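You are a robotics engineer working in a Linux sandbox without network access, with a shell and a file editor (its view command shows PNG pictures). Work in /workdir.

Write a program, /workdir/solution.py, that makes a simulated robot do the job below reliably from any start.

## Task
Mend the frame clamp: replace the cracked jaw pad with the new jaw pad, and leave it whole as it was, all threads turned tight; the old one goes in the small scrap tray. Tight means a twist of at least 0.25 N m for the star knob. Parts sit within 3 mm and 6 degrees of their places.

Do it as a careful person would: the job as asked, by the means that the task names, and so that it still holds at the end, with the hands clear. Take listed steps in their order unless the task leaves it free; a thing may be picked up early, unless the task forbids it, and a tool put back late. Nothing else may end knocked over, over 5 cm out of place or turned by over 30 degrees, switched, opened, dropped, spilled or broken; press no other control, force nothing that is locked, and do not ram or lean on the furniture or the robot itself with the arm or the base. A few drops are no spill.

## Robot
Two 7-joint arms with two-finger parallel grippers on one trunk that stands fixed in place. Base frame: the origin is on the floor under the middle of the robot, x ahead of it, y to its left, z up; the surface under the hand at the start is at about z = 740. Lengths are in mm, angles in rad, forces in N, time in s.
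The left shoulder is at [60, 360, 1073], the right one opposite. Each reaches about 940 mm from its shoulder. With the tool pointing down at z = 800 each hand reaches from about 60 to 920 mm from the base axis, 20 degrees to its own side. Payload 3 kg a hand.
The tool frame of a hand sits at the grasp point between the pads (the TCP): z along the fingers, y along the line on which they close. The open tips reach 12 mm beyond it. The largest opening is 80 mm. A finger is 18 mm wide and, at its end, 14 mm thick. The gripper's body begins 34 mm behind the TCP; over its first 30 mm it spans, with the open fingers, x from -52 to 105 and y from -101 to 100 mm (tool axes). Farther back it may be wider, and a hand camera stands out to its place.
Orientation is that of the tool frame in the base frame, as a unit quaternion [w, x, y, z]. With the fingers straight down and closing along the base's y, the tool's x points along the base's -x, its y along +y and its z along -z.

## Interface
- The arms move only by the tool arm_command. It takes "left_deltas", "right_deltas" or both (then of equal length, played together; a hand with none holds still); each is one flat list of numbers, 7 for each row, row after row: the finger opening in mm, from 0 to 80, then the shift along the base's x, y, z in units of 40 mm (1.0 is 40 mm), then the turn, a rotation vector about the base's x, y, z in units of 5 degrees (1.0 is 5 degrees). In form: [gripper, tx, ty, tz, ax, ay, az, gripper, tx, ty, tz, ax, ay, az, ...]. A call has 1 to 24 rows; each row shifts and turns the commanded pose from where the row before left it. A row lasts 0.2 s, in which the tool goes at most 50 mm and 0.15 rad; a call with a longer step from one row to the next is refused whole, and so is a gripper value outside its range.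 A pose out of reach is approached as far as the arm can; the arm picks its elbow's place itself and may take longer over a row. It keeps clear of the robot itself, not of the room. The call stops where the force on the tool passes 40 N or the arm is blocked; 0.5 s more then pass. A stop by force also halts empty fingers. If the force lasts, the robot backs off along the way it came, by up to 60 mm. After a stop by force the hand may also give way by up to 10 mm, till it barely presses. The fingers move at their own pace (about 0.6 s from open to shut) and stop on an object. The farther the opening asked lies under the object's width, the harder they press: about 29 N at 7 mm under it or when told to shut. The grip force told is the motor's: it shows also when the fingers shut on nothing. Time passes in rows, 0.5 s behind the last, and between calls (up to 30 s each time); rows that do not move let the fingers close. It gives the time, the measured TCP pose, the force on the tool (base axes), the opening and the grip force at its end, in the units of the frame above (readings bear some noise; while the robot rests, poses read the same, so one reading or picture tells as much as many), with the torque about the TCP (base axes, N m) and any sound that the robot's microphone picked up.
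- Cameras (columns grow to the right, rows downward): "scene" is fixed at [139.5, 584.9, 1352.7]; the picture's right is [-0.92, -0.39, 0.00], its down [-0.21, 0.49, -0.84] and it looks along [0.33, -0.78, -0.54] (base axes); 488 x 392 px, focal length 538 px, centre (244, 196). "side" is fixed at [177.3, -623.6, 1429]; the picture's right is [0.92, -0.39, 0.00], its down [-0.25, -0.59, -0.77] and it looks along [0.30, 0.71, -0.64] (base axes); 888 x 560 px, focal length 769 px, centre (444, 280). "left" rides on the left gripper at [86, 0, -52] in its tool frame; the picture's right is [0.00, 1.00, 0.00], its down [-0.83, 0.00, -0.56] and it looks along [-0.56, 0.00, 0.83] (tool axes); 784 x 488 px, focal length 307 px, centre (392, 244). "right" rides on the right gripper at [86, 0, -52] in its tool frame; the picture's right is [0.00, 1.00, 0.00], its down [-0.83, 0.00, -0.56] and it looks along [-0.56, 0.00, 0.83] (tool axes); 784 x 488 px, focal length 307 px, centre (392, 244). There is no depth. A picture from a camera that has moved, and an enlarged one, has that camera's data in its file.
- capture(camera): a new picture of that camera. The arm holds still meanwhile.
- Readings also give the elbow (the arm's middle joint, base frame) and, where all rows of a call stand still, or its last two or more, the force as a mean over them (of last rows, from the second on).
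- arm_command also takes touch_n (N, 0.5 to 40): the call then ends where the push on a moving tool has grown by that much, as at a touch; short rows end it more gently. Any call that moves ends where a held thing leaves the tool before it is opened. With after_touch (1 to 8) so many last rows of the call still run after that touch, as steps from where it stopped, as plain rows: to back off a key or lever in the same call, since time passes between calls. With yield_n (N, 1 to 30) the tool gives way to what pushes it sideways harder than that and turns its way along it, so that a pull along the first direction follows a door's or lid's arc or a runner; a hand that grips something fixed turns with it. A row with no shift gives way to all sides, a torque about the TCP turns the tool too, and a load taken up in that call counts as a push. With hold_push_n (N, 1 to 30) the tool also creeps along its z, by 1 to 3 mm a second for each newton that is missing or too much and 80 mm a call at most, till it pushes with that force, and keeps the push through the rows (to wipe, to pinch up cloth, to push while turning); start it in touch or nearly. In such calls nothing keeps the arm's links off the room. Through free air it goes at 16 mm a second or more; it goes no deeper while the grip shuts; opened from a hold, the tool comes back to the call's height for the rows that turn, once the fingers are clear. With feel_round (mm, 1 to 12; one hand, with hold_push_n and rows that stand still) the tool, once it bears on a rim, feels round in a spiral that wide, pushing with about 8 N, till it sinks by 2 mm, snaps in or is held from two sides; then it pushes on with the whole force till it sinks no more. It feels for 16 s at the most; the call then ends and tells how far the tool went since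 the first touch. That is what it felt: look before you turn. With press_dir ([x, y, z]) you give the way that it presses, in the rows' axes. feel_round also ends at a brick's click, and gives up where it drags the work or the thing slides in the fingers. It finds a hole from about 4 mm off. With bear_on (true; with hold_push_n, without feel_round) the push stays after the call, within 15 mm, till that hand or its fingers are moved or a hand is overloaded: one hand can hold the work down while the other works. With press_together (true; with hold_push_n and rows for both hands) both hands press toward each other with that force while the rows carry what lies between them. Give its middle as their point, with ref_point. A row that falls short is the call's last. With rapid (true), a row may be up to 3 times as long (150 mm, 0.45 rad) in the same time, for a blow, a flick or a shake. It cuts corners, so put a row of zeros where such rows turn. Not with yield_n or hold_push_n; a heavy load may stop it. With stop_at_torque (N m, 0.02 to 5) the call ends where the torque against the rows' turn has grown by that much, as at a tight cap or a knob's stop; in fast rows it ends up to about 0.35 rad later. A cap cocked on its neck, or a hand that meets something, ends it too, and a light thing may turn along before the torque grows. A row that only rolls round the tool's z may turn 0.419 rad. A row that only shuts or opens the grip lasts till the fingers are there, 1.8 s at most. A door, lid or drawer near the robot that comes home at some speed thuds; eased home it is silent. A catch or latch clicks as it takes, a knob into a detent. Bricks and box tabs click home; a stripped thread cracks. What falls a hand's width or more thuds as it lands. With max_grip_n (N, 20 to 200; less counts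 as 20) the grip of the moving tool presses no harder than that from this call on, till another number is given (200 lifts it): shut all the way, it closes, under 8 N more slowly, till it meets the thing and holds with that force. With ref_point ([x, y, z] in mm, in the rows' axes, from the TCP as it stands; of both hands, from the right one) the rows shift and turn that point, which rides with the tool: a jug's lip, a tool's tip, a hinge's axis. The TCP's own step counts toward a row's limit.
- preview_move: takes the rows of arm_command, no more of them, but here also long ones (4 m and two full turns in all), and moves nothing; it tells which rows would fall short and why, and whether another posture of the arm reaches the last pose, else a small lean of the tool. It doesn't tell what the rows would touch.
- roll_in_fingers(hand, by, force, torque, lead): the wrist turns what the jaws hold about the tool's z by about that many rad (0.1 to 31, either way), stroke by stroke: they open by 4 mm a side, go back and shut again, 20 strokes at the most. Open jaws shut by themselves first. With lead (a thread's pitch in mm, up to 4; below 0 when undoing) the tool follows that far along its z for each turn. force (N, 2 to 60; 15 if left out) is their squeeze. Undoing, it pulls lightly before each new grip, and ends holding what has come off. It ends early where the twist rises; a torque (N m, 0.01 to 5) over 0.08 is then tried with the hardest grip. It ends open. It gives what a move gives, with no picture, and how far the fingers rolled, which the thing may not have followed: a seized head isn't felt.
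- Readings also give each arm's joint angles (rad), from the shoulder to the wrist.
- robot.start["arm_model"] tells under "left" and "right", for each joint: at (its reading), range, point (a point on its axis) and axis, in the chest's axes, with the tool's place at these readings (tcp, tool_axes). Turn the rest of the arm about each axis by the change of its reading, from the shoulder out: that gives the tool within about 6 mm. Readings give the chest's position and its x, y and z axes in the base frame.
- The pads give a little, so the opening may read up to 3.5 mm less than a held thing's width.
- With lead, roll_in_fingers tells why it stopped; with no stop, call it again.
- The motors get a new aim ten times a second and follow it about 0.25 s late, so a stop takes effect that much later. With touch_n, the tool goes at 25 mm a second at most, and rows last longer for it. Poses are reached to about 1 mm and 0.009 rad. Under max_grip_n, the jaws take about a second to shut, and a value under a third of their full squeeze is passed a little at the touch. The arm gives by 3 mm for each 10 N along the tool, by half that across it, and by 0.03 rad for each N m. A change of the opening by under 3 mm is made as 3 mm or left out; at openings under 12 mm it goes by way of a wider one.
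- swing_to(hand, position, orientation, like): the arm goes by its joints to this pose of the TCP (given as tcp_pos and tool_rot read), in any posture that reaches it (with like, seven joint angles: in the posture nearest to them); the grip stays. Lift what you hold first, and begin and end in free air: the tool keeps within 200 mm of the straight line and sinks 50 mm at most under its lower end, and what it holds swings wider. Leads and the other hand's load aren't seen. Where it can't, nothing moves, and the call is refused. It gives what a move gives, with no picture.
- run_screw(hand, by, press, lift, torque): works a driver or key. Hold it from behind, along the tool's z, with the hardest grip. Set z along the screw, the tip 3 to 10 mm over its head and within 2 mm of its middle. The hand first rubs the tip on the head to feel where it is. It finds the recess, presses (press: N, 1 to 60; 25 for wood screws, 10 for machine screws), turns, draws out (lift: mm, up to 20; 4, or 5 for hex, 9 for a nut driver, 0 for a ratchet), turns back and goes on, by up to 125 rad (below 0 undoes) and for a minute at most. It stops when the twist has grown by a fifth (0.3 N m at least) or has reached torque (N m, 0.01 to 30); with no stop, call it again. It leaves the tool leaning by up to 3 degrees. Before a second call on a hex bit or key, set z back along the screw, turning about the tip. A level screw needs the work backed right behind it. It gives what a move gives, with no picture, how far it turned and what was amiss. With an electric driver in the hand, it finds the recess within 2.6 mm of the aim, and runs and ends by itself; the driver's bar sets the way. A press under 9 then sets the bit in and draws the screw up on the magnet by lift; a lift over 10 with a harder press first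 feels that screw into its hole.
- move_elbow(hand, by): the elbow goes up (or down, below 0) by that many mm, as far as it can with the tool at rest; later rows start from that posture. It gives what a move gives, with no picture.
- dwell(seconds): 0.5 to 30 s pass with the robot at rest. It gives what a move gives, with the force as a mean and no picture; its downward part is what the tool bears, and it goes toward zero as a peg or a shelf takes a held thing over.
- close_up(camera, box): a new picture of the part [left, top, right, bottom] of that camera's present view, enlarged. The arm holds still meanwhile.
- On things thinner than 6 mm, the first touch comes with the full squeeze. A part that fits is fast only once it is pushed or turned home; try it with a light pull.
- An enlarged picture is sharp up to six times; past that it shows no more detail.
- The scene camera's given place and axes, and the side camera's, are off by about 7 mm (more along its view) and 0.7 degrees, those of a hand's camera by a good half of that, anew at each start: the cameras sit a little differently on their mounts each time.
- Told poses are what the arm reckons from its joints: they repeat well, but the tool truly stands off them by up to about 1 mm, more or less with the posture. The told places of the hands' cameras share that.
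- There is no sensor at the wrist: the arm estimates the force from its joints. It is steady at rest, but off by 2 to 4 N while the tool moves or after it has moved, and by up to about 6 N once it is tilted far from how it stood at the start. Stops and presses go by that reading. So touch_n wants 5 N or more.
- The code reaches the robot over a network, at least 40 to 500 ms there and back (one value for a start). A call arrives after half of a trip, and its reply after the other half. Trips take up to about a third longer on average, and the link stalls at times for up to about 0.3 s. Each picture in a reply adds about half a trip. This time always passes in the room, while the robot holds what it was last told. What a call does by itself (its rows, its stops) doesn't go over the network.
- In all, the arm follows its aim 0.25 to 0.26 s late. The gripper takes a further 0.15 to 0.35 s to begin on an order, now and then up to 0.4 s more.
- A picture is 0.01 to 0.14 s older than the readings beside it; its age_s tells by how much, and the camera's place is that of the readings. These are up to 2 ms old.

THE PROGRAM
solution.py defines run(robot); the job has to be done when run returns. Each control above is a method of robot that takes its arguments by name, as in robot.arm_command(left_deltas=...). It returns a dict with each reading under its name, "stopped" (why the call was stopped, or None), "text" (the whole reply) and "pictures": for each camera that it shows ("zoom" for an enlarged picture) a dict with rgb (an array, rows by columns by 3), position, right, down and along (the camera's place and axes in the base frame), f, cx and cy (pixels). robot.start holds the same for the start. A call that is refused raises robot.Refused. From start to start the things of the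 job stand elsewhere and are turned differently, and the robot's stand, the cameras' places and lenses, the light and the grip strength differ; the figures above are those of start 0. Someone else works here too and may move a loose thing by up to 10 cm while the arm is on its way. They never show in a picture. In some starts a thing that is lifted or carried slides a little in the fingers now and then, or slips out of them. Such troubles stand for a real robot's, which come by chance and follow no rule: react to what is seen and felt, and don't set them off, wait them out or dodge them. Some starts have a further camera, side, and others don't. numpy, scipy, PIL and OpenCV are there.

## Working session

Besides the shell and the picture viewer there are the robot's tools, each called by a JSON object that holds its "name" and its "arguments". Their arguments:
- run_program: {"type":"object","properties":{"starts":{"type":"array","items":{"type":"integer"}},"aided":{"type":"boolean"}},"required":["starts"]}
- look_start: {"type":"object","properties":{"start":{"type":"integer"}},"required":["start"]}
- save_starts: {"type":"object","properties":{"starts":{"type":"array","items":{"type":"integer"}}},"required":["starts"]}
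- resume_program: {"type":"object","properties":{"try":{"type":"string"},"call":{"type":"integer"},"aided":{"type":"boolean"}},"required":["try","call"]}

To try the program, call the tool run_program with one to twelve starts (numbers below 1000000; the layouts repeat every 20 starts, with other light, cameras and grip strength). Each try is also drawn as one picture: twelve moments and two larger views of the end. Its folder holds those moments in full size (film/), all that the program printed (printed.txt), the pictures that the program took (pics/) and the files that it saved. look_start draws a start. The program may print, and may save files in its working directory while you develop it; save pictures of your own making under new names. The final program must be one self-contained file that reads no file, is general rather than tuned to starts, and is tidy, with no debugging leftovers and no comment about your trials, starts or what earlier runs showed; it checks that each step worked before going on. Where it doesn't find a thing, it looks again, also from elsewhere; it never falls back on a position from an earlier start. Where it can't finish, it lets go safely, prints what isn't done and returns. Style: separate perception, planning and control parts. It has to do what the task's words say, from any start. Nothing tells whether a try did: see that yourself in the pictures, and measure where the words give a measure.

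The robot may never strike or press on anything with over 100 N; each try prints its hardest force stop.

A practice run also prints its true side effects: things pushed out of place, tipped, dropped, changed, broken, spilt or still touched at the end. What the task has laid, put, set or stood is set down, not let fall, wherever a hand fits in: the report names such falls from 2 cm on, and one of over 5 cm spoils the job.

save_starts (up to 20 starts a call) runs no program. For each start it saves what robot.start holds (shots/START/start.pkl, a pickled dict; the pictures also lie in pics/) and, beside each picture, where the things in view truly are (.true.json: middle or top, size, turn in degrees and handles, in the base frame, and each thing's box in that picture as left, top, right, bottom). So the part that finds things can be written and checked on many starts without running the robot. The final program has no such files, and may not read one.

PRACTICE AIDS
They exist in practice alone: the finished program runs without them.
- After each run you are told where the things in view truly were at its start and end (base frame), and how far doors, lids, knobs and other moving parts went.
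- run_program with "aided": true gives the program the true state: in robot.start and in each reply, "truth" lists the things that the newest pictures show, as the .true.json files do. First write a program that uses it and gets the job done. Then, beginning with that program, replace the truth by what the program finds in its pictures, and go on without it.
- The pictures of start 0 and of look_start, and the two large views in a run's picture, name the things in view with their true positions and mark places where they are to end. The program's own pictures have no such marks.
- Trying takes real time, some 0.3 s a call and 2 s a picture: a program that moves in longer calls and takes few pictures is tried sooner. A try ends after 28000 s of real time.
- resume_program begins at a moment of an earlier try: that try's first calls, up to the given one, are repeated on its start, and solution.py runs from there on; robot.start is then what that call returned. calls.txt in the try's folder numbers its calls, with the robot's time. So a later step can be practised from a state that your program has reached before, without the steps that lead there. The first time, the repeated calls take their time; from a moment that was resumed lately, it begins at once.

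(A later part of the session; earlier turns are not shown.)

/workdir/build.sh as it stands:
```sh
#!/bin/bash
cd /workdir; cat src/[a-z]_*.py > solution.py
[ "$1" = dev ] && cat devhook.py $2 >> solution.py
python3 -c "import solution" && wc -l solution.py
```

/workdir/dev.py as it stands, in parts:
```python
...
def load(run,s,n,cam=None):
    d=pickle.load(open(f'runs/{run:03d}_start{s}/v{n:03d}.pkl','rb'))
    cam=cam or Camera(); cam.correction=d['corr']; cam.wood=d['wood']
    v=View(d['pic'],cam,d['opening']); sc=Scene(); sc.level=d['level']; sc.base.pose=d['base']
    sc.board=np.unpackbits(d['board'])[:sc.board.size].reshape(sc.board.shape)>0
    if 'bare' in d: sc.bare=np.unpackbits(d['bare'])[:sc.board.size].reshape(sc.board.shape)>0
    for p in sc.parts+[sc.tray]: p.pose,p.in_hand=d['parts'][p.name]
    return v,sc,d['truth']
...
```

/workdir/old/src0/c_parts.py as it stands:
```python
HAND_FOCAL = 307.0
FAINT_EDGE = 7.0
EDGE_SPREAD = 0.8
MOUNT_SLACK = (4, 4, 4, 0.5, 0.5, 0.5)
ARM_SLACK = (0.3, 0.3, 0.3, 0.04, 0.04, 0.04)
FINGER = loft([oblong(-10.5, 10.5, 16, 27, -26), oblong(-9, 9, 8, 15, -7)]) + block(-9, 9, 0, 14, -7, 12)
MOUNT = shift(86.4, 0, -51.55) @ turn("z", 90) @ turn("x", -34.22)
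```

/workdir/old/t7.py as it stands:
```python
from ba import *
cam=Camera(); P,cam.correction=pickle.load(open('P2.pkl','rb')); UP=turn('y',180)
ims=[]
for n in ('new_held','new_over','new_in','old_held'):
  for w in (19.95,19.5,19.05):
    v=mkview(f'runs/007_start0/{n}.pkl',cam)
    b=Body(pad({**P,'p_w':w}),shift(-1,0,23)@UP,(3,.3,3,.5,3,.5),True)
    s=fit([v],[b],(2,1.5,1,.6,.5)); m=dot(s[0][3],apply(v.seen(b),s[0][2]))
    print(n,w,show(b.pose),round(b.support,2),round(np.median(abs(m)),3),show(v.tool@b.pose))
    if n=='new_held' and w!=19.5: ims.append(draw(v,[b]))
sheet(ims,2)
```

```bash
cd /workdir && sed -n 55,80p runs/031_start31/log.txt | cut -c1-230; echo ......; sed -n 22,40p runs/031_start22/log.txt | cut -c1-230; echo ....; sed -n 168,200p runs/031_start22/log.txt | cut -c1-230; cat devhook.py | head -120
```

```text
[194]   put plan board->board [599.37 298.79 763.3 ] tilt 2 part tilt 0 cpu 0.1
[200]    c120 {'touch_n': 7.0} p=[600.1, 299.0, 763.6] w=43.6 F=[-0.2, -2.0, 0.8] T=[0.14, -0.36, 0.12] stop=row 15 (left force on the tool changed by as muc 
[200]   lower to [599.37 298.79 763.3 ] yaw -90 tilt 2.2 short 0.35 off [0.37 0.55] F [-0.2 -2.   0.8]
[202]   v31 confirm upper jaw True sup [0.9] like 0.96 [599.59 299.69 758.27] yaw 90.1 lean 0.3 | true-est [ 0.41 -0.69 -0.27] yaw -90.0 tilt 0
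[202] == take cracked jaw pad tray (after call 123)
[202]   grip left [589.25 170.84 794.89] yaw -90 tilt 0 open 56 cost 0.6 cpu 0.1
[204]   v32 base 0.67 [589.33 119.61 748.9 ] 89.82
[204]   v32 confirm cracked jaw pad True sup [0.84] like 0.93 [589.44 169.48 783.91] yaw 89.8 lean 0.0 | true-est [0.56 1.52 0.09] yaw -90.0 tilt 0
[204]   grip left [589.44 169.48 794.9 ] yaw -90 tilt 0 open 56 cost 0.6 cpu 0.1
[209]   lower to [589.44 169.48 794.9 ] yaw -90 tilt 0.0 short -0.11 off [0.15 0.04] F [-1.  -1.2  0.6]
[210]   v33 held cracked jaw pad sup [0.76] w 38.2 change [ 0.88 -0.1   0.57] rot [ 0.15 -0.47 -0.04] [589.3  170.37 783.34] yaw 89.6 lean 0.5 | true-est [0.7  0.63 0.66] yaw -90.0 tilt 0
[212] == put cracked jaw pad tray (after call 130)
[212]   put plan tray->tray [621.85 -84.68 779.03] tilt 1 part tilt 0 cpu 0.1
Trying again: the left hand fell short of its aim.
[214] == recover (after call 131)
[216] == put cracked jaw pad tray (after call 132)
[216]   put plan tray->tray [621.85 -84.68 779.03] tilt 1 part tilt 0 cpu 0.0
Trying again: the left hand fell short of its aim.
[217] == recover (after call 133)
[219] == put cracked jaw pad tray (after call 134)
[219]   put plan tray->tray [621.85 -84.68 779.03] tilt 1 part tilt 0 cpu 0.0
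[220] EVENT slide cracked jaw pad [ 0.59  0.01 -1.53] [ 0.06 15.46  0.17]
[220]   v34 held cracked jaw pad sup [0.68] w 38.2 change [ 0.59  0.01 -1.53] rot [ 0.06 15.46  0.17] [620.57 -84.02 834.27] yaw 135.3 lean 15.0 | true-est [0.43 0.02 0.73] yaw -45.0 tilt 15
[220]   v34 confirm scrap tray True sup [0.58] like 0.98 [621.12 -83.84 762.91] yaw 91.2 lean 0.0 | true-est [-1.12 -1.16  0.09] yaw -90.0 tilt 0
[220]   put plan tray->tray [621.2  -83.91 777.31] tilt 15 part tilt 0 cpu 0.0
[225]    c138 {'touch_n': 7.0} p=[621.7, -83.4, 777.6] w=38.2 F=[-1.8, 1.3, 0.7] T=[-0.16, -0.38, 0.24] stop=row 14 (left force on the tool changed by as muc 
......
[137]   free True z 855.5 F [ 1.9 -0.4 -2.4]
[137]   v21 held star knob sup [0.94] w 45.8 change [0.03 0.11 0.08] rot [-0.07  0.58  0.08] [589.27 -80.3  849.97] yaw -141.9 lean 0.6 | true-est [ 1.73 -0.7   0.03] yaw 20.0 tilt 0
[139] == put star knob board (after call 89)
[139]   put plan board->board [561.64  59.04 768.26] tilt 0 part tilt 0 cpu 0.2
[143] EVENT chaos drop star knob at [568.19  29.74 918.72] tilt 45
Trying again: chaos.
[146] == recover (after call 93)
[146] EVENT lost star knob at [568.09  29.54 918.72] w 35.9
[146] EVENT landed star knob [493.0, 62.0, 765.0] t175 yaw -144.0
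[148] == search star knob (after call 94)
Trying again: the left hand fell short of its aim.
[149] == recover (after call 95)
[150] == search star knob (after call 96)
Trying again: the left hand fell short of its aim.
[151] == recover (after call 97)
[152] == search star knob (after call 98)
[163] EVENT v23-26 examine star knob at [491.58  62.49 763.05] True [491.39  65.35 764.08] yaw 90.1 lean 174.8 | true-est [ 1.61 -3.35  0.92] yaw -144.0 tilt 175 cpu 20.3
[163] == take thrust washer board (after call 107)
[163]   grip left [589.87 -79.98 832.66] yaw -105 tilt 0 open 46 cost 1.5 cpu 0.5
....
[449] == put star knob seat (after call 249)
[449]   put plan seat->None cpu 1.9
[449] == turn_over star knob (after call 249)
[453]   v71 held star knob sup [0.75] w 45.5 change [ 0.63 -0.06 -0.44] rot [ 0.07 -0.05  0.01] [490.94 134.21 999.76] yaw 106.0 lean 175.5 | true-est [ 2.06 -3.21  0.24] yaw -128.0 tilt 175
[463]   v72 held star knob sup [0.77] w 45.5 change [ 0.97 -0.06 -0.53] rot [-0.02 -0.01 -0.05] [487.3    0.08 979.35] yaw 176.7 lean 85.5 | true-est [ 1.7  -1.08 -2.35] yaw 2.0 tilt 85
[470]   v73 held star knob sup [0.77] w 46.0 change [0.2  0.17 0.87] rot [-0.07  0.4  -0.1 ] [487.05   0.32 978.33] yaw 177.2 lean 85.5 | true-est [ 1.95 -0.32 -1.33] yaw 2.0 tilt 85
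[474]    c261 {} p=[489.9, 74.1, 979.8] w=67.4 F=[2.2, 3.3, -2.9] T=[0.05, -0.18, -0.22] stop=row 9 (left arm was blocked (forearm on somethin the left forearm leant on something, up to 17 N | stops so far: 1
[474]    c262 {} p=[489.0, 74.1, 979.7] w=67.4 F=[2.7, 3.2, -3.4] T=[-0.02, -0.06, -0.57] stop=row 2 (left arm was blocked; the commanded pose  the left forearm leant on something, up to 81 N | hardest press of base, trunk or arm 
[475]    c263 {} p=[488.9, 73.7, 986.3] w=67.4 F=[1.8, 3.0, -3.0] T=[-0.11, 0.05, -0.36] stop=row 2 (left arm was blocked (forearm on somethin the left forearm leant on something, up to 34 N | hardest press of base, trunk or arm s
Trying again: the left hand was stopped on its way.
[475] == recover (after call 263)
[475] == put star knob seat (after call 263)
[475]   put plan seat->board [501.84 -98.06 769.15] tilt 1 part tilt 0 cpu 0.2
[479]   v74 held star knob sup [0.9] w 46.0 change [ 0.36 -0.   -0.25] rot [-0.01  0.1  -0.24] [ 499.05 -100.19  805.21] yaw 165.2 lean 0.3 | true-est [ 2.95 -1.81  0.79] yaw 39.0 tilt 1
[479]   put plan board->board [501.79 -98.06 769.18] tilt 1 part tilt 0 cpu 0.2
[484]    c267 {'touch_n': 7.0} p=[501.8, -99.2, 768.4] w=46.0 F=[-0.7, -0.9, -0.3] T=[0.13, -0.08, -0.16] stop=row 15 (right force on the tool changed by as mu the left forearm leant on something, up to 8 N | hardest press of base
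[484]   lower to [501.79 -98.06 769.18] yaw 3 tilt 0.6 short -1.04 off [-0.46 -0.92] F [-0.7 -0.9 -0.3]
[486]   v75 confirm star knob True sup [0.9] like 0.94 [ 499.41 -100.58  762.85] yaw 165.0 lean 0.4 | true-est [ 2.59 -2.42  0.15] yaw 39.0 tilt 0
[486] == take star knob seat (after call 270)
[486]   grip left [500.9  -99.01 767.06] yaw 3 tilt 0 open 62 cost 1.5 cpu 0.3
Trying again: the left hand fell short of its aim.
[495] == recover (after call 272)
[498] == take star knob seat (after call 274)
[498]   grip left [500.9  -99.01 767.06] yaw 3 tilt 0 open 62 cost 1.2 cpu 0.3
Trying again: the left hand fell short of its aim.
[499] == recover (after call 275)
[502] == take star knob seat (after call 277)
[502]   grip left [500.9  -99.01 767.06] yaw 3 tilt 0 open 62 cost 1.2 cpu 0.3
Trying again: the left hand fell short of its aim.
[504] == recover (after call 278)
[506] == take star knob seat (after call 280)
[506]   grip left [500.9  -99.01 767.06] yaw 3 tilt 0 open 62 cost 1.2 cpu 0.2
Trying again: the left hand fell short of its aim.


# ======== development only
import pickle as _pk, time as _t, traceback as _tb
np.set_printoptions(suppress=True,precision=2,linewidth=200)
_S=dict(n=0,truth={},time=0,job=None,views={})
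def _log(*a): print(f"[{_S['time']:.0f}]",*a,flush=True)
class _Spy:
    def __init__(s,r): s.r=r; s.start=r.start; s.Refused=r.Refused; s.calls=0; s.note(r.start)
    def note(s,rep):
        for t in rep.get('truth') or []:
            o=_S['truth'].get(t['name']); j=_S['job']; h=j.held.name if j and j.held else '~'
            if o and 'centre' in t and 'centre' in o and h not in t['name'] and 'shirt' not in t['name']:
                d=np.linalg.norm(np.subtract(t['centre'],o['centre']))
                if (d>7 or abs(t.get('tilt',0)-o.get('tilt',0))>4) and t['name']!=_S.get('lastheld'): _log(f"EVENT {t['name']} {o['centre']} t{o.get('tilt')} -> {t['centre']} t{t.get('tilt')} yaw {t['yaw']}")
            if h in t['name']: _S['lastheld']=t['name']
            elif t['name']==_S.get('lastheld'):
                _S['lastheld']=None
                if _S.get('lost'): _S['lost']=0; _log(f"EVENT landed {t['name']} {t['centre']} t{t.get('tilt')} yaw {t['yaw']}")
            _S['truth'][t['name']]=t
        _S['time']=rep.get('time_s',_S['time'])
    def __getattr__(s,k):
        f=getattr(s.r,k)
        def g(**kw):
            s.calls+=1; _S['calls']=s.calls
            rep=f(**kw); s.note(rep)
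            if k=='arm_command':
                h='left' if 'left_deltas' in kw else 'right'
                ex=' | '.join(l for l in rep['text'].split('\n') if l and not l.startswith(('left_','right_','chest','time_s','truth','stopped','left joints','right joints')))[:200]
                o={a:b for a,b in kw.items() if 'deltas' not in a}
                if rep['stopped'] or 'stop_at_torque' in o or 'sound' in ex:
                    _log(f"   c{s.calls} {o} p={rep[h+'_tcp_pos']} w={rep[h+'_grip_width']} F={rep[h+'_force']} T={rep[h+'_torque']} stop={str(rep['stopped']).replace('stopped in ','').replace(' hand): the','')[:48]} {ex}")
            return rep
        return g
def _true(p):
    for n,t in _S['truth'].items():
        if p.name in n: return t
def _cmp(p,tool=None):
    if p.pose is None: return 'None'
    P=p.pose if not p.in_hand else tool@p.pose
    m=apply(P,p.shape.middle); t=_true(p); s=f"{m} yaw {heading(P):.1f} lean {lean(P):.1f}"
    if t: s+=f" | true-est {np.array(t['centre'])-m} yaw {t['yaw']} tilt {t.get('tilt')}"
    return s
def _wrap(cls,name,after=None,before=None):
    f=getattr(cls,name)
    def g(s,*a,**k):
        if before: before(s,*a,**k)
        t=_t.process_time(); r=f(s,*a,**k); _S['dt']=_t.process_time()-t
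        if after: after(s,r,*a,**k)
        return r
    setattr(cls,name,g)
_fit=fit
def fit(views,slacks,*a,**k):
    r=_fit(views,slacks,*a,**k); _S['sup']=[round(float(x),2) for x in r.values()]; return r
def _pic(view,bodies,tag):
    im=view.rgb[:,:,::-1].copy()
    bodies=[b for b in bodies if b.pose is not None]
    for b in bodies:
        for u,v in view.pixels(visible_edges(view,b,bodies)[0]): cv2.circle(im,(int(u*16),int(v*16)),12,(255,0,255),-1,cv2.LINE_AA,4)
    cv2.putText(im,f"{view.n} {tag}",(3,20),0,0.7,(0,255,255),2); cv2.imwrite(f"o{view.n:03d}.jpg",im,[1,85])
def _looked(h,v,*a,**k):
    _S['n']+=1; v.n=_S['n']; sc=_S['job'].scene
    _pk.dump(dict(pic=dict(rgb=v.rgb,f=v.f,cx=v.centre[0]+.5,cy=v.centre[1]+.5,position=v.told[:3,3],right=v.told[:3,0],down=v.told[:3,1],along=v.told[:3,2]),opening=v.opening,corr=v.camera.correction,wood=v.camera.wood,
      level=sc.level,base=sc.base.pose,board=np.packbits(sc.board),parts={p.name:(p.pose,p.in_hand) for p in sc.parts+[sc.tray]},bare=np.packbits(sc.bare),truth=dict(_S['truth'])),open(f"v{v.n:03d}.pkl",'wb'))
_wrap(Hand,'look',_looked)
def _conf(s,r,view,p,*a):
    _log(f"  v{view.n} confirm {p.name} {r} sup {_S['sup']} like {s.likeness(view,p) if r else -1:.2f} {_cmp(p)}"); _pic(view,s.bodies(),p.name)
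_wrap(Scene,'confirm',_conf)
def _rec(s,r,view,p,place):
    _log(f"  v{view.n} recognise {p.name} at {place} {r} {_cmp(p)} cpu {_S['dt']:.1f}"); _pic(view,s.bodies(),'rec '+p.name)
_wrap(Scene,'recognise',_rec)
def _exa(s,r,views,p,place):
    _log(f"EVENT v{views[0].n}-{views[-1].n} examine {p.name} at {place} {r} {_cmp(p)} cpu {_S['dt']:.1f}")
    for v in views: _pic(v,s.bodies(),'exa '+p.name)
_wrap(Scene,'examine',_exa)
_wrap(Scene,'refit_clamp',lambda s,r,view:_log(f"  v{view.n} base {r:.2f} {s.base.pose[:3,3]} {heading(s.base.pose):.2f}"))
_wrap(Scene,'measure_clamp',lambda s,r,*a:_log(f"  clamp {r} {_S['sup']} {s.base.pose[:3,3]} {heading(s.base.pose):.2f}"))
def _held(r,view,p,pinch):
    if r is None: _log(f"  v{view.n} held {p.name} FAILED {_S['sup']}"); _pic(view,[p],'held?'); return
    b=Part(p.name,p.design,p.colour); b.pose=r; b.in_hand=True
    if np.linalg.norm(b.middle-p.middle)>3 or twist_between(r,p.pose)>4: _log(f"EVENT slide {p.name} {b.middle-p.middle} {np.degrees(rotation_vector(r@inverse(p.pose)))}")
    _log(f"  v{view.n} held {p.name} sup {_S['sup']} w {view.opening} change {b.middle-p.middle} rot {np.degrees(rotation_vector(r@inverse(p.pose)))} {_cmp(b,view.tool)}"); _pic(view,[b],'held')
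_fh=fit_held
def fit_held(view,p,pinch,may_have_slid):
    r=_fh(view,p,pinch,may_have_slid); _held(r,view,p,pinch); return r
for _n in 'take put search unscrew tighten insert recover start_thread finish turn_over set_down_anyhow review draw_out'.split():
    _wrap(Job,_n,before=lambda s,*a,_n=_n:_log(f"== {_n}",*[getattr(x,'name',x) for x in a],f"(after call {_S.get('calls',0)})"))
_wrap(Job,'choose_grip',lambda s,r,*a:_log("EVENT no grip" if r[0] is None else f"  grip {r[0].side} {r[1].tool[:3,3]} yaw {r[0].reach.yaw(r[1].tool):.0f} tilt {180-lean(r[1].tool):.0f} open {r[1].opening:.0f} cost {r[1].cost:.1f} cpu {_S['dt']:.1f}"))
_wrap(Hand,'lower',lambda s,r,tool,*a,**k:_log(f"  lower to {tool[:3,3]} yaw {s.reach.yaw(tool):.0f} tilt {180-lean(tool):.1f} short {r:.2f} off {(s.pose-tool)[:2,3]} F {s.force}"))
_wrap(Job,'knob_is_free',lambda s,r:_log(f"  free {r} z {s.hand.pose[2,3]:.1f} F {s.hand.force}"))
_wrap(Job,'cheapest',lambda s,r,*a:isinstance(r[1],Drag) and _log(f"EVENT drag {r[0].side} {r[1].tool[:3,3]} tilt {180-lean(r[1].tool):.0f} way {r[1].way}"))
_wrap(Job,'turn_knob',lambda s,r,deg,*a,**k:_S.setdefault('tq',[]).append(round(float(s.hand.torque[2]),2)) if abs(deg)<4 else _S.__setitem__('tq',[]))
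_wrap(Job,'nip_up',lambda s,r:_log(f"  nip {r} w {s.hand.opening} rise {s.scene.knob_rise():.2f} {_S.get('tq')}"))
_wrap(Job,'choose_put',lambda s,r,p,k:_log(f"  put plan {k}->{r[0]}"+(f" {r[1].tool[:3,3]} tilt {180-lean(r[1].tool):.0f} part tilt {p.tilt_at(r[1].tool@p.pose):.0f}" if r[1] else '')+f" cpu {_S['dt']:.1f}"))
def _lost(s): _S['lost']=1; _log(f"EVENT lost {s.held.name} at {s.hand.pose[:3,3]} w {s.hand.opening}")
_wrap(Job,'forget_load',before=_lost)
_run=run
_init=Job.__init__
def _i(s,r): _S['job']=s; _init(s,r)
Job.__init__=_i
def run(robot):
    import sys,io
    out=sys.stdout
    with open('log.txt','w') as f:
        sys.stdout=f
        try: _run(_Spy(robot))
        except Exception: _tb.print_exc(file=f)
        finally: sys.stdout=out
    print(''.join(l for l in open('log.txt') if not l.startswith('['))[-900:])
```

```bash
cd /workdir && ls runs/031_start31 | grep -v "^[ov][0-9]" ; sed -n 128,136p runs/031_start31/calls.txt | cut -c1-700; echo; grep -n "leant" runs/0*/log.txt | cut -c1-80; grep -c "fell short" runs/0[2-3]*/log.txt | grep -v ":0"
```

```text
calls.txt
film
film.png
log.txt
pics
printed.txt
solution.py
128 209.9 s arm_command
129 210.0 s close_up
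130 212.3 s arm_command
131 214.1 s arm_command
132 215.5 s arm_command
133 217.2 s arm_command
134 218.6 s arm_command
135 219.7 s arm_command
136 219.8 s close_up

runs/031_start22/log.txt:174:[474]    c261 {} p=[489.9, 74.1, 979.8] w=67.4 F=[2
runs/031_start22/log.txt:175:[474]    c262 {} p=[489.0, 74.1, 979.7] w=67.4 F=[2
runs/031_start22/log.txt:176:[475]    c263 {} p=[488.9, 73.7, 986.3] w=67.4 F=[1
runs/031_start22/log.txt:183:[484]    c267 {'touch_n': 7.0} p=[501.8, -99.2, 768
runs/031_start22/log.txt:14
runs/031_start31/log.txt:2
```

```bash
cd /workdir && cat chaos.py; cat t4.py; ls; sed -n 255,275p runs/031_start22/calls.txt | cut -c1-400
```

```text
# ======== chaos (development only)
_C=dict(plan=None,count={})
_travel=Job.travel
def _chaos_travel(s,tool):
    hand=s.hand
    if _C['plan'] is None:
        r=np.random.default_rng(int(sum(hand.robot.start['left_tcp_pos'])*10+sum(hand.robot.start['right_tcp_pos'])*7)+SEED)
        _C['r']=r; names=['star knob','thrust washer','upper jaw','cracked jaw pad','new jaw pad']
        _C['plan']=[(n,int(r.integers(0,2)) if 'pad' not in n else 0) for n in r.choice(names,2,replace=False,p=[.27,.15,.25,.1,.23])]
        _log('EVENT chaos plan',_C['plan'])
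    if s.held is not None and _C.get('last') is not s.taken_as:
        _C['last']=s.taken_as; n=s.held.name; k=_C['count'][n]=_C['count'].get(n,-1)+1
        if (n,k) in _C['plan']:
            r=_C['r']; u=r.uniform(0,1); start=hand.aim
            poses=hand.reach.between(start,tool,5); mid=poses[min(int(u*len(poses)),len(poses)-1)]
            tilt=r.uniform(25,60)*(r.random()<0.6)
            mid=at_height(mid,max(start[2,3],tool[2,3]))
            if tilt: mid=shift(z=35)@mid@turn('y',tilt*r.choice([-1,1]))
            if not np.isfinite(hand.reach.strain(mid,70)): mid=at_height(poses[min(int(u*len(poses)),len(poses)-1)],max(start[2,3],tool[2,3]))
            _travel(s,mid); order=hand.order
            _log(f'EVENT chaos drop {n} at {hand.pose[:3,3]} tilt {180-lean(hand.pose):.0f}')
            hand.set_fingers(hand.opening+16); hand.follow([hand.aim]*2); hand.set_fingers(order)
            raise Mishap('chaos')
    _travel(s,tool)
Job.travel=_chaos_travel
SEED=0
from dev import *
np.set_printoptions(suppress=True,precision=1)
class FakeRobot:
    start={f'{s}_{k}':v for s in('left','right') for k,v in dict(tool_rot=[0,0,1,0],tcp_pos=[500,0,900],force=[0,0,0],torque=[0,0,0],grip_width=80).items()}
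def make(s):
    V,tr=data(s); J=Job(FakeRobot()); S=J.scene; v=V['survey']; p,v.camera.correction,_=pickle.load(open(f'runs/010_start{s}/fit.pkl','rb')); S.assume_whole(p)
    S.learn_wood(v); S.map_board(v)
    S.tray.pose=shift(*tr['small scrap tray']['centre'][:2],S.level)@turn('z',90); t=tr['new jaw pad']; S.new_pad.pose=shift(*t['centre'][:2],S.level)@turn('z',t['yaw'])
    return J
def play(J,n=14):
    S=J.scene; o=''
    for h in J.hands: h.calibrated=True
    for i in range(n):
        e=next_errand(S)
        if e is None: break
        part,kind=e
        h,g=J.choose_grip(part,kind)
        if g is None:
            rel=Relief(S,part); h,d=J.cheapest(lambda hand:plan_drag(part,hand.reach,rel))
            if d is None: o+=' STUCK '+part.name; break
            o+=f" DRAG{h.side[0]}/t{180-lean(d.tool):.0f}{d.way[:2].round()}"; part.pose=shift(*d.way)@part.pose; continue
        J.hand=h; h.aim=g.tool; J.pinch=g.pinch; J.taken_as=part.pose; part.pose=inverse(g.tool)@part.pose; part.in_hand=True
        o+=f" {part.name.split()[-1 if 'pad' not in part.name else 0]}{'R' if h.reach.sign<0 else ''}{'m' if g.pinch.makeshift else ''}"+(f"/t{180-lean(g.tool):.0f}" if lean(g.tool)<179 else '')
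        k,put=J.choose_put(part,kind)
        if k is None:
            hv=J.plan_passing(part); J.hand=J.other(h); J.pinch=hv.pinch; J.taken_as=hv.giving@part.pose; part.pose=inverse(hv.taking)@J.taken_as; J.hand.aim=J.hand.reach.before_facing(); o+='>OVER'
            k,put=J.choose_put(part,kind)
        part.pose=put.tool@part.pose; part.in_hand=False; part.fell=False
        o+=f">{k}"+(f"/t{180-lean(put.tool):.0f}" if lean(put.tool)<179 else '')
        if k=='tumble':
            o+=f"[{part.tilt:.0f}]"
            if not(part.tilt>70 or part is S.knob and part.tilt>30): part.pose=lying(part.shape,turn('z',heading(part.pose)),(*part.middle[:2],S.level))
    return o
if __name__=='__main__':
    for s in range(1,13):
        t0=time.time(); print(s,play(make(s)),'%.0fs'%(time.time()-t0),flush=True)
P1.pkl
P2.pkl
ba.py
build.sh
chaos.py
dbg0.py
dev.py
devhook.py
ed.py
lib0.py
lst.py
mm.py
mont.py
old
pics
runs
shapes_p.py
shots
sm.sh
solution.py
src
start0
summ.py
t1.py
t2.py
t3.py
t4.py
t5.py
t6.py
t7.py
t8.py
v
x_collect.py
255 464.5 s arm_command
256 467.5 s arm_command
257 468.6 s arm_command
258 469.9 s arm_command
259 470.0 s close_up
260 471.2 s arm_command
261 473.5 s arm_command
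262 474.4 s arm_command
263 475.2 s arm_command
264 478.8 s arm_command
265 478.9 s close_up
266 480.4 s arm_command
267 483.9 s arm_command
268 485.1 s arm_command
269 486.2 s arm_command
270 486.4 s close_up
271 491.3 s arm_command
272 495.1 s arm_command
273 496.3 s arm_command
274 497.7 s arm_command
275 499.3 s arm_command
```

```bash
cd /workdir && cat > solution.py <<'E'
def run(robot):
    s=robot.start
    print({k:v for k,v in s.items() if k not in('pictures','truth','arm_model','text')})
    print(s['text'][:300])
E
python3 - <<'E'
import pickle,glob
f=glob.glob('/workdir/shots/*/start.pkl')[0]
s=pickle.load(open(f,'rb'))
import json
print(json.dumps(s['arm_model'])[:2500])
E
```

```text
{"left": {"at": [0.09285, -0.07575, 0.05027, 2.05879, 0.00279, 1.15663, 0.14469], "range": [[-2.86234, 2.86234], [-1.72788, 1.72788], [-2.86234, 2.86234], [0.10472, 3.03687], [-2.86234, 2.86234], [-0.57596, 3.12414], [-3.64774, 2.07694]], "point": [[60.0, 360.0, 0.0], [60.0, 360.0, 0.0], [36.2, 362.2, 315.1], [117.6, 350.5, 321.3], [498.6, 296.0, 243.0], [498.6, 296.0, 243.0], [585.9, 283.6, 136.2]], "axis": [[0.0, 0.0, -1.0], [0.0927, 0.9957, 0.0], [0.0754, -0.007, -0.9971], [0.1424, 0.9898, 0.0038], [-0.9071, 0.129, 0.4007], [0.1413, 0.99, 0.0013], [-0.0021, -0.001, 1.0]], "slides": [false, false, false, false, false, false, false], "tcp": [586.1, 283.7, 36.2], "tool_axes": [[-1.0, -0.0029, -0.0021], [-0.0029, 1.0, 0.001], [0.0021, 0.001, -1.0]]}, "right": {"at": [0.06109, -0.1199, 0.05637, 2.21866, 0.00768, 1.04301, 0.1124], "range": [[-2.86234, 2.86234], [-1.72788, 1.72788], [-2.86234, 2.86234], [0.10472, 3.03687], [-2.86234, 2.86234], [-0.57596, 3.12414], [-3.64774, 2.07694]], "point": [[60.0, -360.0, 0.0], [60.0, -360.0, 0.0], [22.3, -362.3, 313.7], [103.6, -352.7, 323.6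], [474.4, -309.9, 201.4], [474.4, -309.9, 201.4], [561.8, -300.0, 94.3]], "axis": [[0.0, 0.0, 1.0], [-0.061, 0.9981, 0.0], [-0.1194, -0.0073, 0.9928], [-0.1167, 0.9931, -0.0067], [0.8583, 0.0975, -0.5039], [-0.1129, 0.9936, 0.0], [-0.0004, -0.0001, -1.0]], "slides": [false, false, false, false, false, false, false], "tcp": [561.8, -300.0, -5.7], "tool_axes": [[-1.0, -0.0007, 0.0004], [-0.0007, 1.0, -0.0001], [-0.0004, -0.0001, -1.0]]}}
```

{"name": "resume_program", "arguments": {"try": "031_start31", "call": 131}}

```text
start 31: the program ran to its end; ended at 214 s after 0 calls; force stops 0; side effects: clamp pad old is still touched; picture: runs/032_start31/film.png
truly, at the start (base frame, mm): new jaw pad middle [511.0, 212.0, 764.0], turned 77.0 degrees; clamp upper jaw middle [590.0, 133.0, 810.0], turned -90.0 degrees; thrust washer middle [590.0, 119.0, 822.0], turned -90.0 degrees; star knob middle [588.0, 119.0, 839.0], turned -90.0 degrees; cracked jaw pad middle [590.0, 170.0, 784.0], turned -90.0 degrees; clamp scrap top [620.0, -85.0, 753.0], turned -90.0 degrees; small scrap tray middle [620.0, -85.0, 763.0], turned -90.0 degrees; clamp lower jaw middle [590.0, 97.0, 792.0], turned -90.0 degrees; frame clamp kit board middle [545.0, 120.0, 751.0], turned -90.0 degrees; frame clamp leaflet middle [857.0, 135.0, 873.0], turned -86.0 degrees; folded green t-shirt middle [774.0, -394.0, 769.0], turned -89.0 degrees; folded green t-shirt middle [791.0, -389.0, 749.0], turned -91.0 degrees
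truly, at the end (base frame, mm): new jaw pad middle [511.0, 212.0, 764.0], turned 77.0 degrees; clamp upper jaw middle [600.0, 299.0, 758.0], turned -90.0 degrees; thrust washer middle [521.0, -2.0, 752.0], turned -90.0 degrees; star knob middle [480.0, 118.0, 763.0], turned -33.0 degrees; cracked jaw pad middle [599.0, 99.0, 845.0], turned -78.0 degrees; clamp scrap top [620.0, -85.0, 753.0], turned -90.0 degrees; clamp lower jaw middle [590.0, 98.0, 792.0], turned -90.0 degrees; frame clamp kit board middle [545.0, 120.0, 751.0], turned -90.0 degrees; small scrap tray middle [620.0, -85.0, 763.0], turned -90.0 degrees; frame clamp leaflet middle [857.0, 135.0, 873.0], turned -86.0 degrees
{'stopped': None, 'time_s': 214.1, 'left_tcp_pos': [599.2, 96.3, 854.4], 'left_tool_rot': [0.001, 0.631, 0.775, 0.006], 'left_force': [-5.2, -5.2, 18.3], 'left_torque': [0.39, -0.25, 0.28], 'left_grip_width': 38.2, 'left_gripper_force': 33.5, 'left_joint angles': [0.194, 0.482, 0.265, 2.03, -0.22, 0.653, -0.763], 'left_elbow': [269.0, 297.0, 1316.0], 'right_tcp_pos': [399.4, -500.4, 1090.2], 'right_tool_rot': [0.001, 0.0, 1.0, 0.0], 'right_force': [0.7, -0.2, 0.0], 'right_torque': [0.23, 0.02, -0.15], 'right_grip_width': 80.0, 'right_gripper_force': 0.1, 'right_joint angles': [-0.035, -0.611, -0.319, 2.576, -0.197, 1.157, -0.22], 'right_elbow': [-58.1, -382.2, 1376.9], "left joints allow a turn about the tool's z of": [3.316, -3.665], 'chest position': [-0.4, 0.0, 1073.0], 'chest axes': [[1.0, -0.0001, 0.0004], [0.0001, 1.0, 0.0], [-0.0004, 0.0, 1.0]]}
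time_s: 214.1
left_tcp_pos: [599.2, 96.3, 854.4]
left_tool_rot: [0.001, 0.631, 0.775, 0.006]
left_force: [-5.2, -5.2, 18.3]
left_torque: [0.39, -0.25, 0.28]
left_grip_width: 38.2
left_gripper_force: 33.5
left_joint angles: [0.194, 0.482, 0.265, 2.03, -0.22, 0.653, -0.763]
left_elbow: [269.0, 297.0,
```

```bash
cd /workdir && cat > solution.py <<'E'
def run(robot):
    s=robot.start
    print('\n'.join(l for l in s['text'].split('\n') if not l.startswith(('truth','right','chest')))[:1200])
    for i in range(2):
        r=robot.dwell(seconds=0.5); print(r['left_tcp_pos'],r['left_force'])
E
grep -n "PAD = \|LOWER_JAW = \|CRADLE = " -A7 src/c_parts.py | head -60
```

```text
(no output)
```

{"name": "resume_program", "arguments": {"try": "031_start31", "call": 131}}

```text
start 31: the program ran to its end; ended at 216 s after 2 calls; force stops 0; side effects: clamp pad old is still touched; picture: runs/033_start31/film.png
truly, at the start (base frame, mm): new jaw pad middle [511.0, 212.0, 764.0], turned 77.0 degrees; clamp upper jaw middle [590.0, 133.0, 810.0], turned -90.0 degrees; thrust washer middle [590.0, 119.0, 822.0], turned -90.0 degrees; star knob middle [588.0, 119.0, 839.0], turned -90.0 degrees; cracked jaw pad middle [590.0, 170.0, 784.0], turned -90.0 degrees; clamp scrap top [620.0, -85.0, 753.0], turned -90.0 degrees; small scrap tray middle [620.0, -85.0, 763.0], turned -90.0 degrees; clamp lower jaw middle [590.0, 97.0, 792.0], turned -90.0 degrees; frame clamp kit board middle [545.0, 120.0, 751.0], turned -90.0 degrees; frame clamp leaflet middle [857.0, 135.0, 873.0], turned -86.0 degrees; folded green t-shirt middle [774.0, -394.0, 769.0], turned -89.0 degrees; folded green t-shirt middle [791.0, -389.0, 749.0], turned -91.0 degrees
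truly, at the end (base frame, mm): new jaw pad middle [511.0, 212.0, 764.0], turned 77.0 degrees; clamp upper jaw middle [600.0, 299.0, 758.0], turned -90.0 degrees; thrust washer middle [521.0, -2.0, 752.0], turned -90.0 degrees; star knob middle [480.0, 118.0, 763.0], turned -33.0 degrees; cracked jaw pad middle [599.0, 99.0, 845.0], turned -78.0 degrees; clamp scrap top [620.0, -85.0, 753.0], turned -90.0 degrees; clamp lower jaw middle [590.0, 98.0, 792.0], turned -90.0 degrees; frame clamp kit board middle [545.0, 120.0, 751.0], turned -90.0 degrees; small scrap tray middle [620.0, -85.0, 763.0], turned -90.0 degrees; frame clamp leaflet middle [857.0, 135.0, 873.0], turned -86.0 degrees
time_s: 214.1
left_tcp_pos: [599.2, 96.3, 854.4]
left_tool_rot: [0.001, 0.631, 0.775, 0.006]
left_force: [-5.2, -5.2, 18.3]
left_torque: [0.39, -0.25, 0.28]
left_grip_width: 38.2
left_gripper_force: 33.5
left_joint angles: [0.194, 0.482, 0.265, 2.03, -0.22, 0.653, -0.763]
left_elbow: [269.0, 297.0, 1316.0]
left joints allow a turn about the tool's z of: [3.316, -3.665]
[599.6, 96.3, 854.3] [-4.8, -4.9, 19.6]
[600.0, 96.4, 854.2] [-4.2, -5.0, 19.3]
```

```bash
cd /workdir && cat src/c_parts.py; ls runs/033_start31 runs/033_start31/film | head -30
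```

```text
# The hand, in its tool frame.

DOWN = turn("y", 180)
MOUNT = shift(86.4, 0, -51.55) @ turn("z", 90) @ turn("x", -34.22)
HAND_FOCAL, HAND_PICTURE = 307.0, np.array([784.0, 488.0])
TIP, PALM, FINGER_WIDTH = 12.4, -32.0, 18.0
FINGER = (loft([oblong(-10.5, 10.5, 16, 27, -26), oblong(-9, 9, 8, 15, -7)])
          + block(-9, 9, 0, 14, -7, 12))


def finger_marks(opening):
    """The edges of the finger pads that the hand's camera sees best."""
    flank, back = (1, 0, 0), (0, 0, -1)
    lines = [(flank, (9.04, 9.23, -4.4), (9.04, 9.23, 7.6)),
             (flank, (9.04, 1.5, 9.61), (9.04, 8.2, 9.61)),
             (flank, (9.04, 2.0, -5.38), (9.04, 7.7, -5.38)),
             (back, (-8.47, 1.5, -5.38), (-8.47, 7.1, -5.38)),
             (back, (-7.5, 8.08, -5.38), (8.0, 8.08, -5.38))]
    return joined([marking([(x, side * (opening / 2 + y), z) for x, y, z in ends], normal)
                   for side in (1, -1) for normal, *ends in lines])


def hand_underside(opening, shut_to):
    """Points on the hand that may meet something, while the fingers go between two openings."""
    across, inner, outer = np.linspace(-9, 9, 7), shut_to / 2 + 2, opening / 2 + 14
    knuckle = [lattice(across * 1.2, [outer + y], [z]) for y, z in ((3, -9), (8, -17), (13, -25))]
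    finger = np.concatenate([lattice(across, np.linspace(inner, outer, 9), [TIP]),
                             lattice([-9, 9], np.linspace(inner, outer, 5), [-6, 0, 6]), *knuckle])
    return np.concatenate([
        finger, finger * (1, -1, 1),
        lattice(np.linspace(-32, 32, 11), np.linspace(-102, 102, 31), [PALM, -62]),
        lattice(np.linspace(38, 105, 11), np.linspace(-30, 30, 10), [PALM, -62]),
        lattice(np.linspace(-52, -38, 3), np.linspace(-70, 70, 21), [-41, -62]),
        *(ring(50, z) for z in (-80, -100, -120, -140))])


# The kit. A shape's origin is under its middle or its bolt hole; x runs from the stud to the pad.

PITCH = 1.25
STUD_TOP = 86.0
THREAD_LENGTH = 7.5
TRAY_FLOOR = 4.0
BOARD_THICKNESS, PEG_HEIGHT = 9.0, 16.0
ON_ITS_SIDES = [turn(axis, angle) for axis in "xy" for angle in (90, -90)]
FLIPPED = turn("x", 180)

Pinch = namedtuple("Pinch", "middle axis width rise spare makeshift", defaults=[False])
Pinch.__doc__ = """A way to grip: the fingers close along `axis` on `middle`.

The grasp point lies `rise` behind the middle, and may lie `spare` farther back.
A makeshift grip will do for moving the part, but not for fitting it.
"""
Design = namedtuple("Design", "shape period seat lead_in pinches stances", defaults=[None] * 4)
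Design.__doc__ = """What is known of a part.

It looks the same after a turn of `period` about its z axis. `seat` is its pose
on the lower jaw, which guides it over the last `lead_in` mm. `stances` are turns
in which it can be let go on the board so that it ends upright, or nearer to it.
"""


def leaning(angles):
    return [turn(axis, side * angle) for angle in angles for axis in "xy" for side in (1, -1)]


def lower_jaw_shape():
    outer, inner = (24.0, 78.0, -24.7, 24.7), (27.6, 74.4, -20.9, 20.9)
    return joined([
        block(-48.9, 77.6, -25, 25, 0, 20, 2.5).without_edges(lambda x, y, z: z < 9),
        loft([oblong(*outer, 20), oblong(*outer, 29.55), oblong(*inner, 29.55),
              oblong(*inner, 20), oblong(*outer, 20)], 0.8, caps=False),
        turned([(12.5, 20), (12.5, 52)], count=24),
        turned([(4, 52), (4, STUD_TOP - 3), (3.14, STUD_TOP)], count=16),
        turned([(9.54, 20), (9.54, 52)], -33.9, count=24),
        turned([(4.46, 52), (4.46, 65), (3.14, 68)], -33.9, count=16),
        turned([(12.93, -125), (12.93, -50)], count=24).placed(shift(z=23.85) @ turn("y", 90))])


def tray_design():
    rings = [oblong(-55 + inset, 55 - inset, -44.3 + inset, 44.3 - inset, z, 10 - inset)
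             for inset, z in ((2, 0), (0, 28), (2.2, 28), (3.3, TRAY_FLOOR))]
    return Design(loft(rings, 1.7), 180)


def pad_design():
    groove = [(13.65 * u, 27.3 - 3.05 * (1 - u * u)) for u in np.linspace(1, -1, 9)]
    profile = [(-21.95, 0), (21.95, 0), (21.95, 30), (13.65, 30),
               *groove, (-13.65, 30), (-21.95, 30)]
    shape = loft([[(x, z, y) for x, z in profile] for y in (-19.95, 19.95)], 0.8)
    pinches = [Pinch((0, 0, 15), (0, 1, 0), 39.9, 10, 4),
               Pinch((0, 0, 15), (1, 0, 0), 43.9, 10, 8),
               Pinch((0, 0, 15), (0, 0, 1), 29.0, 10, 8, True)]
    return Design(shape.placed(turn("x", 90)), 180, shift(51, 0, 20), 9.6, pinches,
                  leaning((15, 28, 38)))


def upper_jaw_design():
    arch = [(51 + 14.1 * u, 5.9 * (1 - u * u)) for u in np.linspace(-1, 1, 11)]
    body = block(-50, 77.85, -21.95, 21.95, 0, 18, corner=8.1)
    shape = joined(
        [body.without_edges(lambda x, y, z: (z < 1) & (abs(x - 51) < 14.5))]
        + [marking(ring(radius, z, x, 20), (0, 0, z - 9), True)
           for x, radius in ((0, 4.67), (-34, 5.16)) for z in (0, 18)]
        + [marking([(x, y, z) for x, z in arch], (0, y, 0)) for y in (21.95, -21.95)]
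        + [marking([(x, -21.95, 0), (x, 21.95, 0)], -UP) for x in (36.9, 65.1)])
    pinches = [Pinch((x, 0, 9), (0, 1, 0), 43.9, 5, 5, x != 14) for x in (14, 40, -12)]
    pinches.append(Pinch((14, 0, 9), (0, 0, 1), 18, 8, 8, True))
    stances = leaning((12, 25)) + [turn("x", angle) for angle in (45, -45, 60, -60)]
    return Design(shape, 360, shift(z=52), STUD_TOP - 52, pinches, stances)


def washer_design():
    shape = turned([(14.9, 0), (14.9, 6), (5.24, 6), (5.24, 0), (14.9, 0)], caps=False, radius=0.5)
    pinches = [Pinch((0, 0, 3), spin[:3, 0], 29.8, 10.5, 1.5) for spin in spins(15, 180)]
    pinches.append(Pinch((0, 0, 3), (0, 0, 1), 6, 6, 6, True))
    stances = [turn("y", angle) @ spin for angle in (15, 35, 60, 120, 145, 165) for spin in spins(45)]
    return Design(shape, 15, shift(z=70), STUD_TOP - 70, pinches, stances)


def knob_design():
    angle = np.linspace(0, 2 * np.pi, 60, endpoint=False)
    star = (22.5 + 2.5 * np.cos(5 * angle)) * np.array([np.cos(angle), np.sin(angle)])
    rings = [np.column_stack([scale * star.T, np.full(60, z)])
             for scale, z in ((0.5, 11.9), (0.92, 12), (1, 15), (1, 24.9), (0.88, 28))]
    shape = loft(rings, sharp_from=45) + turned([(10.9, 0), (10.9, 11.9)])
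    pinches = [Pinch(apply(spin, (2, 0, 20)), spin[:3, 0], 45.9, -2, 10) for spin in spins(72)]
    pinches += [Pinch(apply(spin, (7, 0, 20)), spin[:3, 1], 48.3, 0, 8, True) for spin in spins(72)]
    pinches += [Pinch((0, 0, 6), spin[:3, 0], 21.8, 8, 2, True) for spin in spins(30, 180)]
    stances = [turn("y", -angle) @ spin for angle in (12, 47) for spin in spins(72)]
    return Design(shape, 72, shift(z=76), STUD_TOP - 76, pinches, stances)


LOWER_JAW, CRADLE, TRAY = lower_jaw_shape(), block(-56, 85, -33, 33, 0, 9), tray_design()
PAD, UPPER_JAW, WASHER, KNOB = pad_design(), upper_jaw_design(), washer_design(), knob_design()


runs/033_start31:
calls.txt
film
film.png
printed.txt
solution.py

runs/033_start31/film:
00_212s.png
01_212s.png
02_212s.png
03_212s.png
04_212s.png
05_212s.png
06_216s.png
07_216s.png
08_216s.png
09_216s.png
10_216s.png
11_216s.png
```

View /workdir/runs/033_start31/film/11_216s.png

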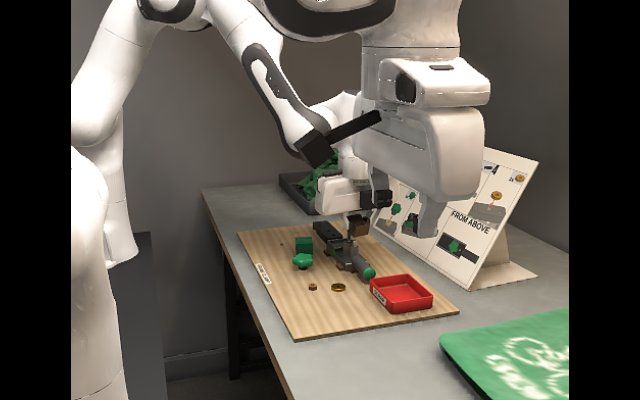

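```bash
cd /workdir && ./build.sh >/dev/null; cat dev.py t7.py; sed -n 1,104p src/b_models.py
```

```text
import pickle,numpy as np,cv2,sys,glob,os,time,json
for _f in [0]:
    exec(compile(''.join(open(f).read() for f in sorted(glob.glob('/workdir/src/[a-z]_*.py'))),'solution_all.py','exec'),globals())
def draw(view,bodies,sc=1,name=''):
    im=cv2.resize(view.rgb[:,:,::-1].copy(),None,fx=sc,fy=sc,interpolation=cv2.INTER_CUBIC)
    for b in bodies:
        if b.pose is None: continue
        pts,along,l=visible_edges(view,b,[x for x in bodies if x.pose is not None])
        for (u,v) in (view.pixels(pts)+0.5)*sc-0.5:
            cv2.circle(im,(int(round(u*16)),int(round(v*16))),14,(255,0,255),-1,cv2.LINE_AA,4)
    cv2.putText(im,name,(3,20),0,0.7,(0,255,255),2)
    return im
def sheet(ims,cols,out='v/a.png',sc=1):
    ims=list(ims); h,w=ims[0].shape[:2]
    ims=[cv2.resize(i,(int(w*sc),int(h*sc)),interpolation=cv2.INTER_AREA) for i in ims]
    while len(ims)%cols: ims.append(np.zeros_like(ims[0]))
    cv2.imwrite(out,np.vstack([np.hstack(ims[i:i+cols]) for i in range(0,len(ims),cols)]))
def show(T): return f"{np.round(T[:3,3],2)} rv={np.round(np.degrees(rotation_vector(T)),2)}"
def data(s,run='010'):
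    out,tr=pickle.load(open(f'runs/{run}_start{s}/data.pkl','rb')); L,R=Camera(),Camera()
    return {n:View(p,R if n[0]=='r' else L,w) for n,(p,w) in out.items()},tr
def load(run,s,n,cam=None):
    d=pickle.load(open(f'runs/{run:03d}_start{s}/v{n:03d}.pkl','rb'))
    cam=cam or Camera(); cam.correction=d['corr']; cam.wood=d['wood']
    v=View(d['pic'],cam,d['opening']); sc=Scene(); sc.level=d['level']; sc.base.pose=d['base']
    sc.board=np.unpackbits(d['board'])[:sc.board.size].reshape(sc.board.shape)>0
    if 'bare' in d: sc.bare=np.unpackbits(d['bare'])[:sc.board.size].reshape(sc.board.shape)>0
    for p in sc.parts+[sc.tray]: p.pose,p.in_hand=d['parts'][p.name]
    return v,sc,d['truth']
np.set_printoptions(suppress=True,precision=2,linewidth=200)
from dev import *
def state(run,s,n0,name,count=4):
    f=f'/tmp/st_{run}_{s}_{n0}.pkl'
    cam=Camera(); L=[load(run,s,n,cam) for n in range(n0,n0+count)]
    views=[l[0] for l in L]; sc=L[-1][1]; tr=L[-1][2]
    p=getattr(sc,name); t=[x for k,x in tr.items() if p.name in k][0]
    if not os.path.exists(f):
        p.pose=None; sc.examine(views,p,np.array(t['centre'])); pickle.dump(p.pose,open(f,'wb'))
    p.pose=pickle.load(open(f,'rb')); return sc,p
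CASES=[(27,22,63,'knob'),(27,24,110,'knob'),(27,23,93,'washer'),(27,26,54,'washer')]
if __name__=='__main__':
  for a in CASES:
    sc,p=state(*a); rel=Relief(sc,p); print(a,p.middle,'top dir',p.pose[:3,2])
    for side in ('left','right'):
        G=list(possible_grips(p.design,p.pose,Reach(side),rel)); print(' ',side,len(G),[(round(Reach(side).yaw(g.tool)),round(180-lean(g.tool)),g.pinch.width) for g in sorted(G,key=lambda g:g.cost)[:8]])
  m=np.dstack([sc.bare*255,sc.board*255,np.clip((rel.heights-740)*2.5,0,255)]).astype(np.uint8)[180:450,40:330]
  cv2.imwrite('v/a.png',cv2.resize(m,None,fx=2.5,fy=2.5,interpolation=0))
# ================================================================ models

class Shape:
    """A surface as triangles, and points along its edges.

    A row of `edges` holds the point, the edge's direction, the normals of the
    two faces that meet there, the length it stands for, the radius by which the
    edge is rounded, and whether it shows also where it is no outline.
    """

    SPACING = 1.5

    def __init__(self, triangles, edges):
        self.triangles = np.asarray(triangles, float).reshape(-1, 3, 3)
        self.edges = np.asarray(edges, float).reshape(-1, 15)
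        self.points = self.edges[:, :3]
        self.middle = (self.points.min(0) + self.points.max(0)) / 2
        self.size = np.ptp(self.points, axis=0)

    def __add__(self, other):
        return Shape(np.concatenate([self.triangles, other.triangles]),
                     np.concatenate([self.edges, other.edges]))

    def placed(self, pose):
        edges = self.edges.copy()
        edges[:, :3] = apply(pose, edges[:, :3])
        for column in (3, 6, 9):
            edges[:, column:column + 3] = edges[:, column:column + 3] @ pose[:3, :3].T
        return Shape(apply(pose, self.triangles), edges)

    def without_edges(self, where):
        return Shape(self.triangles, self.edges[~where(*self.edges[:, :3].T)])

    @classmethod
    def edge_rows(cls, a, b, normal_a, normal_b, radius, sharp):
        length = np.linalg.norm(b - a)
        if length < 1e-6:
            return []
        count = int(np.ceil(length / cls.SPACING))
        return [[*(a + (b - a) * (i + 0.5) / count), *((b - a) / length),
                 *normal_a, *normal_b, length / count, radius, sharp] for i in range(count)]


def loft(rings, radius=0.0, caps=True, sharp_from=35.0):
    """A solid through closed rings that run anticlockwise and follow each other along z."""
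    rings = np.asarray(rings, float)
    ahead = np.roll(rings, -1, axis=1)
    normals = unit(np.cross(ahead[1:] - rings[:-1], rings[1:] - ahead[:-1]))
    triangles = [np.stack([rings[:-1], ahead[:-1], ahead[1:]], 2).reshape(-1, 3, 3),
                 np.stack([rings[:-1], ahead[1:], rings[1:]], 2).reshape(-1, 3, 3)]
    if caps:
        middles = np.broadcast_to(rings.mean(1, keepdims=True), rings.shape)
        triangles += [np.stack([middles[0], ahead[0], rings[0]], 1),
                      np.stack([middles[-1], rings[-1], ahead[-1]], 1)]
        up = np.broadcast_to(UP, normals[:1].shape)
        bands = np.concatenate([-up, normals, up])
    else:
        bands = np.concatenate([normals[-1:], normals])
    edges = []

    def add(a, b, normal_a, normal_b):
        sharp = dot(normal_a, normal_b) < np.cos(np.radians(sharp_from))
        edges.extend(Shape.edge_rows(a, b, normal_a, normal_b, radius * sharp, sharp))

    for i, k in np.ndindex(len(bands) - 1, rings.shape[1]):
        add(rings[i, k], ahead[i, k], bands[i, k], bands[i + 1, k])
    for i, k in np.ndindex(normals.shape[:2]):
        add(rings[i, k], rings[i + 1, k], normals[i, k - 1], normals[i, k])
    return Shape(np.concatenate(triangles), edges)


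def marking(points, normal, closed=False):
    """A line that lies on a face with this normal."""
    points, normal = np.asarray(points, float), unit(np.asarray(normal, float))
    ends = np.roll(points, -1, axis=0) if closed else points[1:]
    return Shape([], [row for a, b in zip(points, ends)
                      for row in Shape.edge_rows(a, b, normal, normal, 0.0, True)])


def ring(radius, z, x=0.0, count=40):
    angle = np.linspace(0, 2 * np.pi, count, endpoint=False)
    return np.stack([x + radius * np.cos(angle), radius * np.sin(angle), np.full(count, z)], 1)


def turned(profile, x=0.0, count=40, **options):
    return loft([ring(radius, z, x, count) for radius, z in profile], **options)


def oblong(x0, x1, y0, y1, z, corner=0.0):
    arc = np.linspace(0, 90, 7 if corner else 1)
    centres = [(x1 - corner, y1 - corner), (x0 + corner, y1 - corner),
               (x0 + corner, y0 + corner), (x1 - corner, y0 + corner)]
    return [(x + corner * np.cos(a), y + corner * np.sin(a), z)
            for i, (x, y) in enumerate(centres) for a in np.radians(90 * i + arc)]


def block(x0, x1, y0, y1, z0, z1, radius=0.0, corner=0.0):
    return loft([oblong(x0, x1, y0, y1, z, corner) for z in (z0, z1)], radius)


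def joined(shapes):
    return sum(shapes[1:], shapes[0])
```

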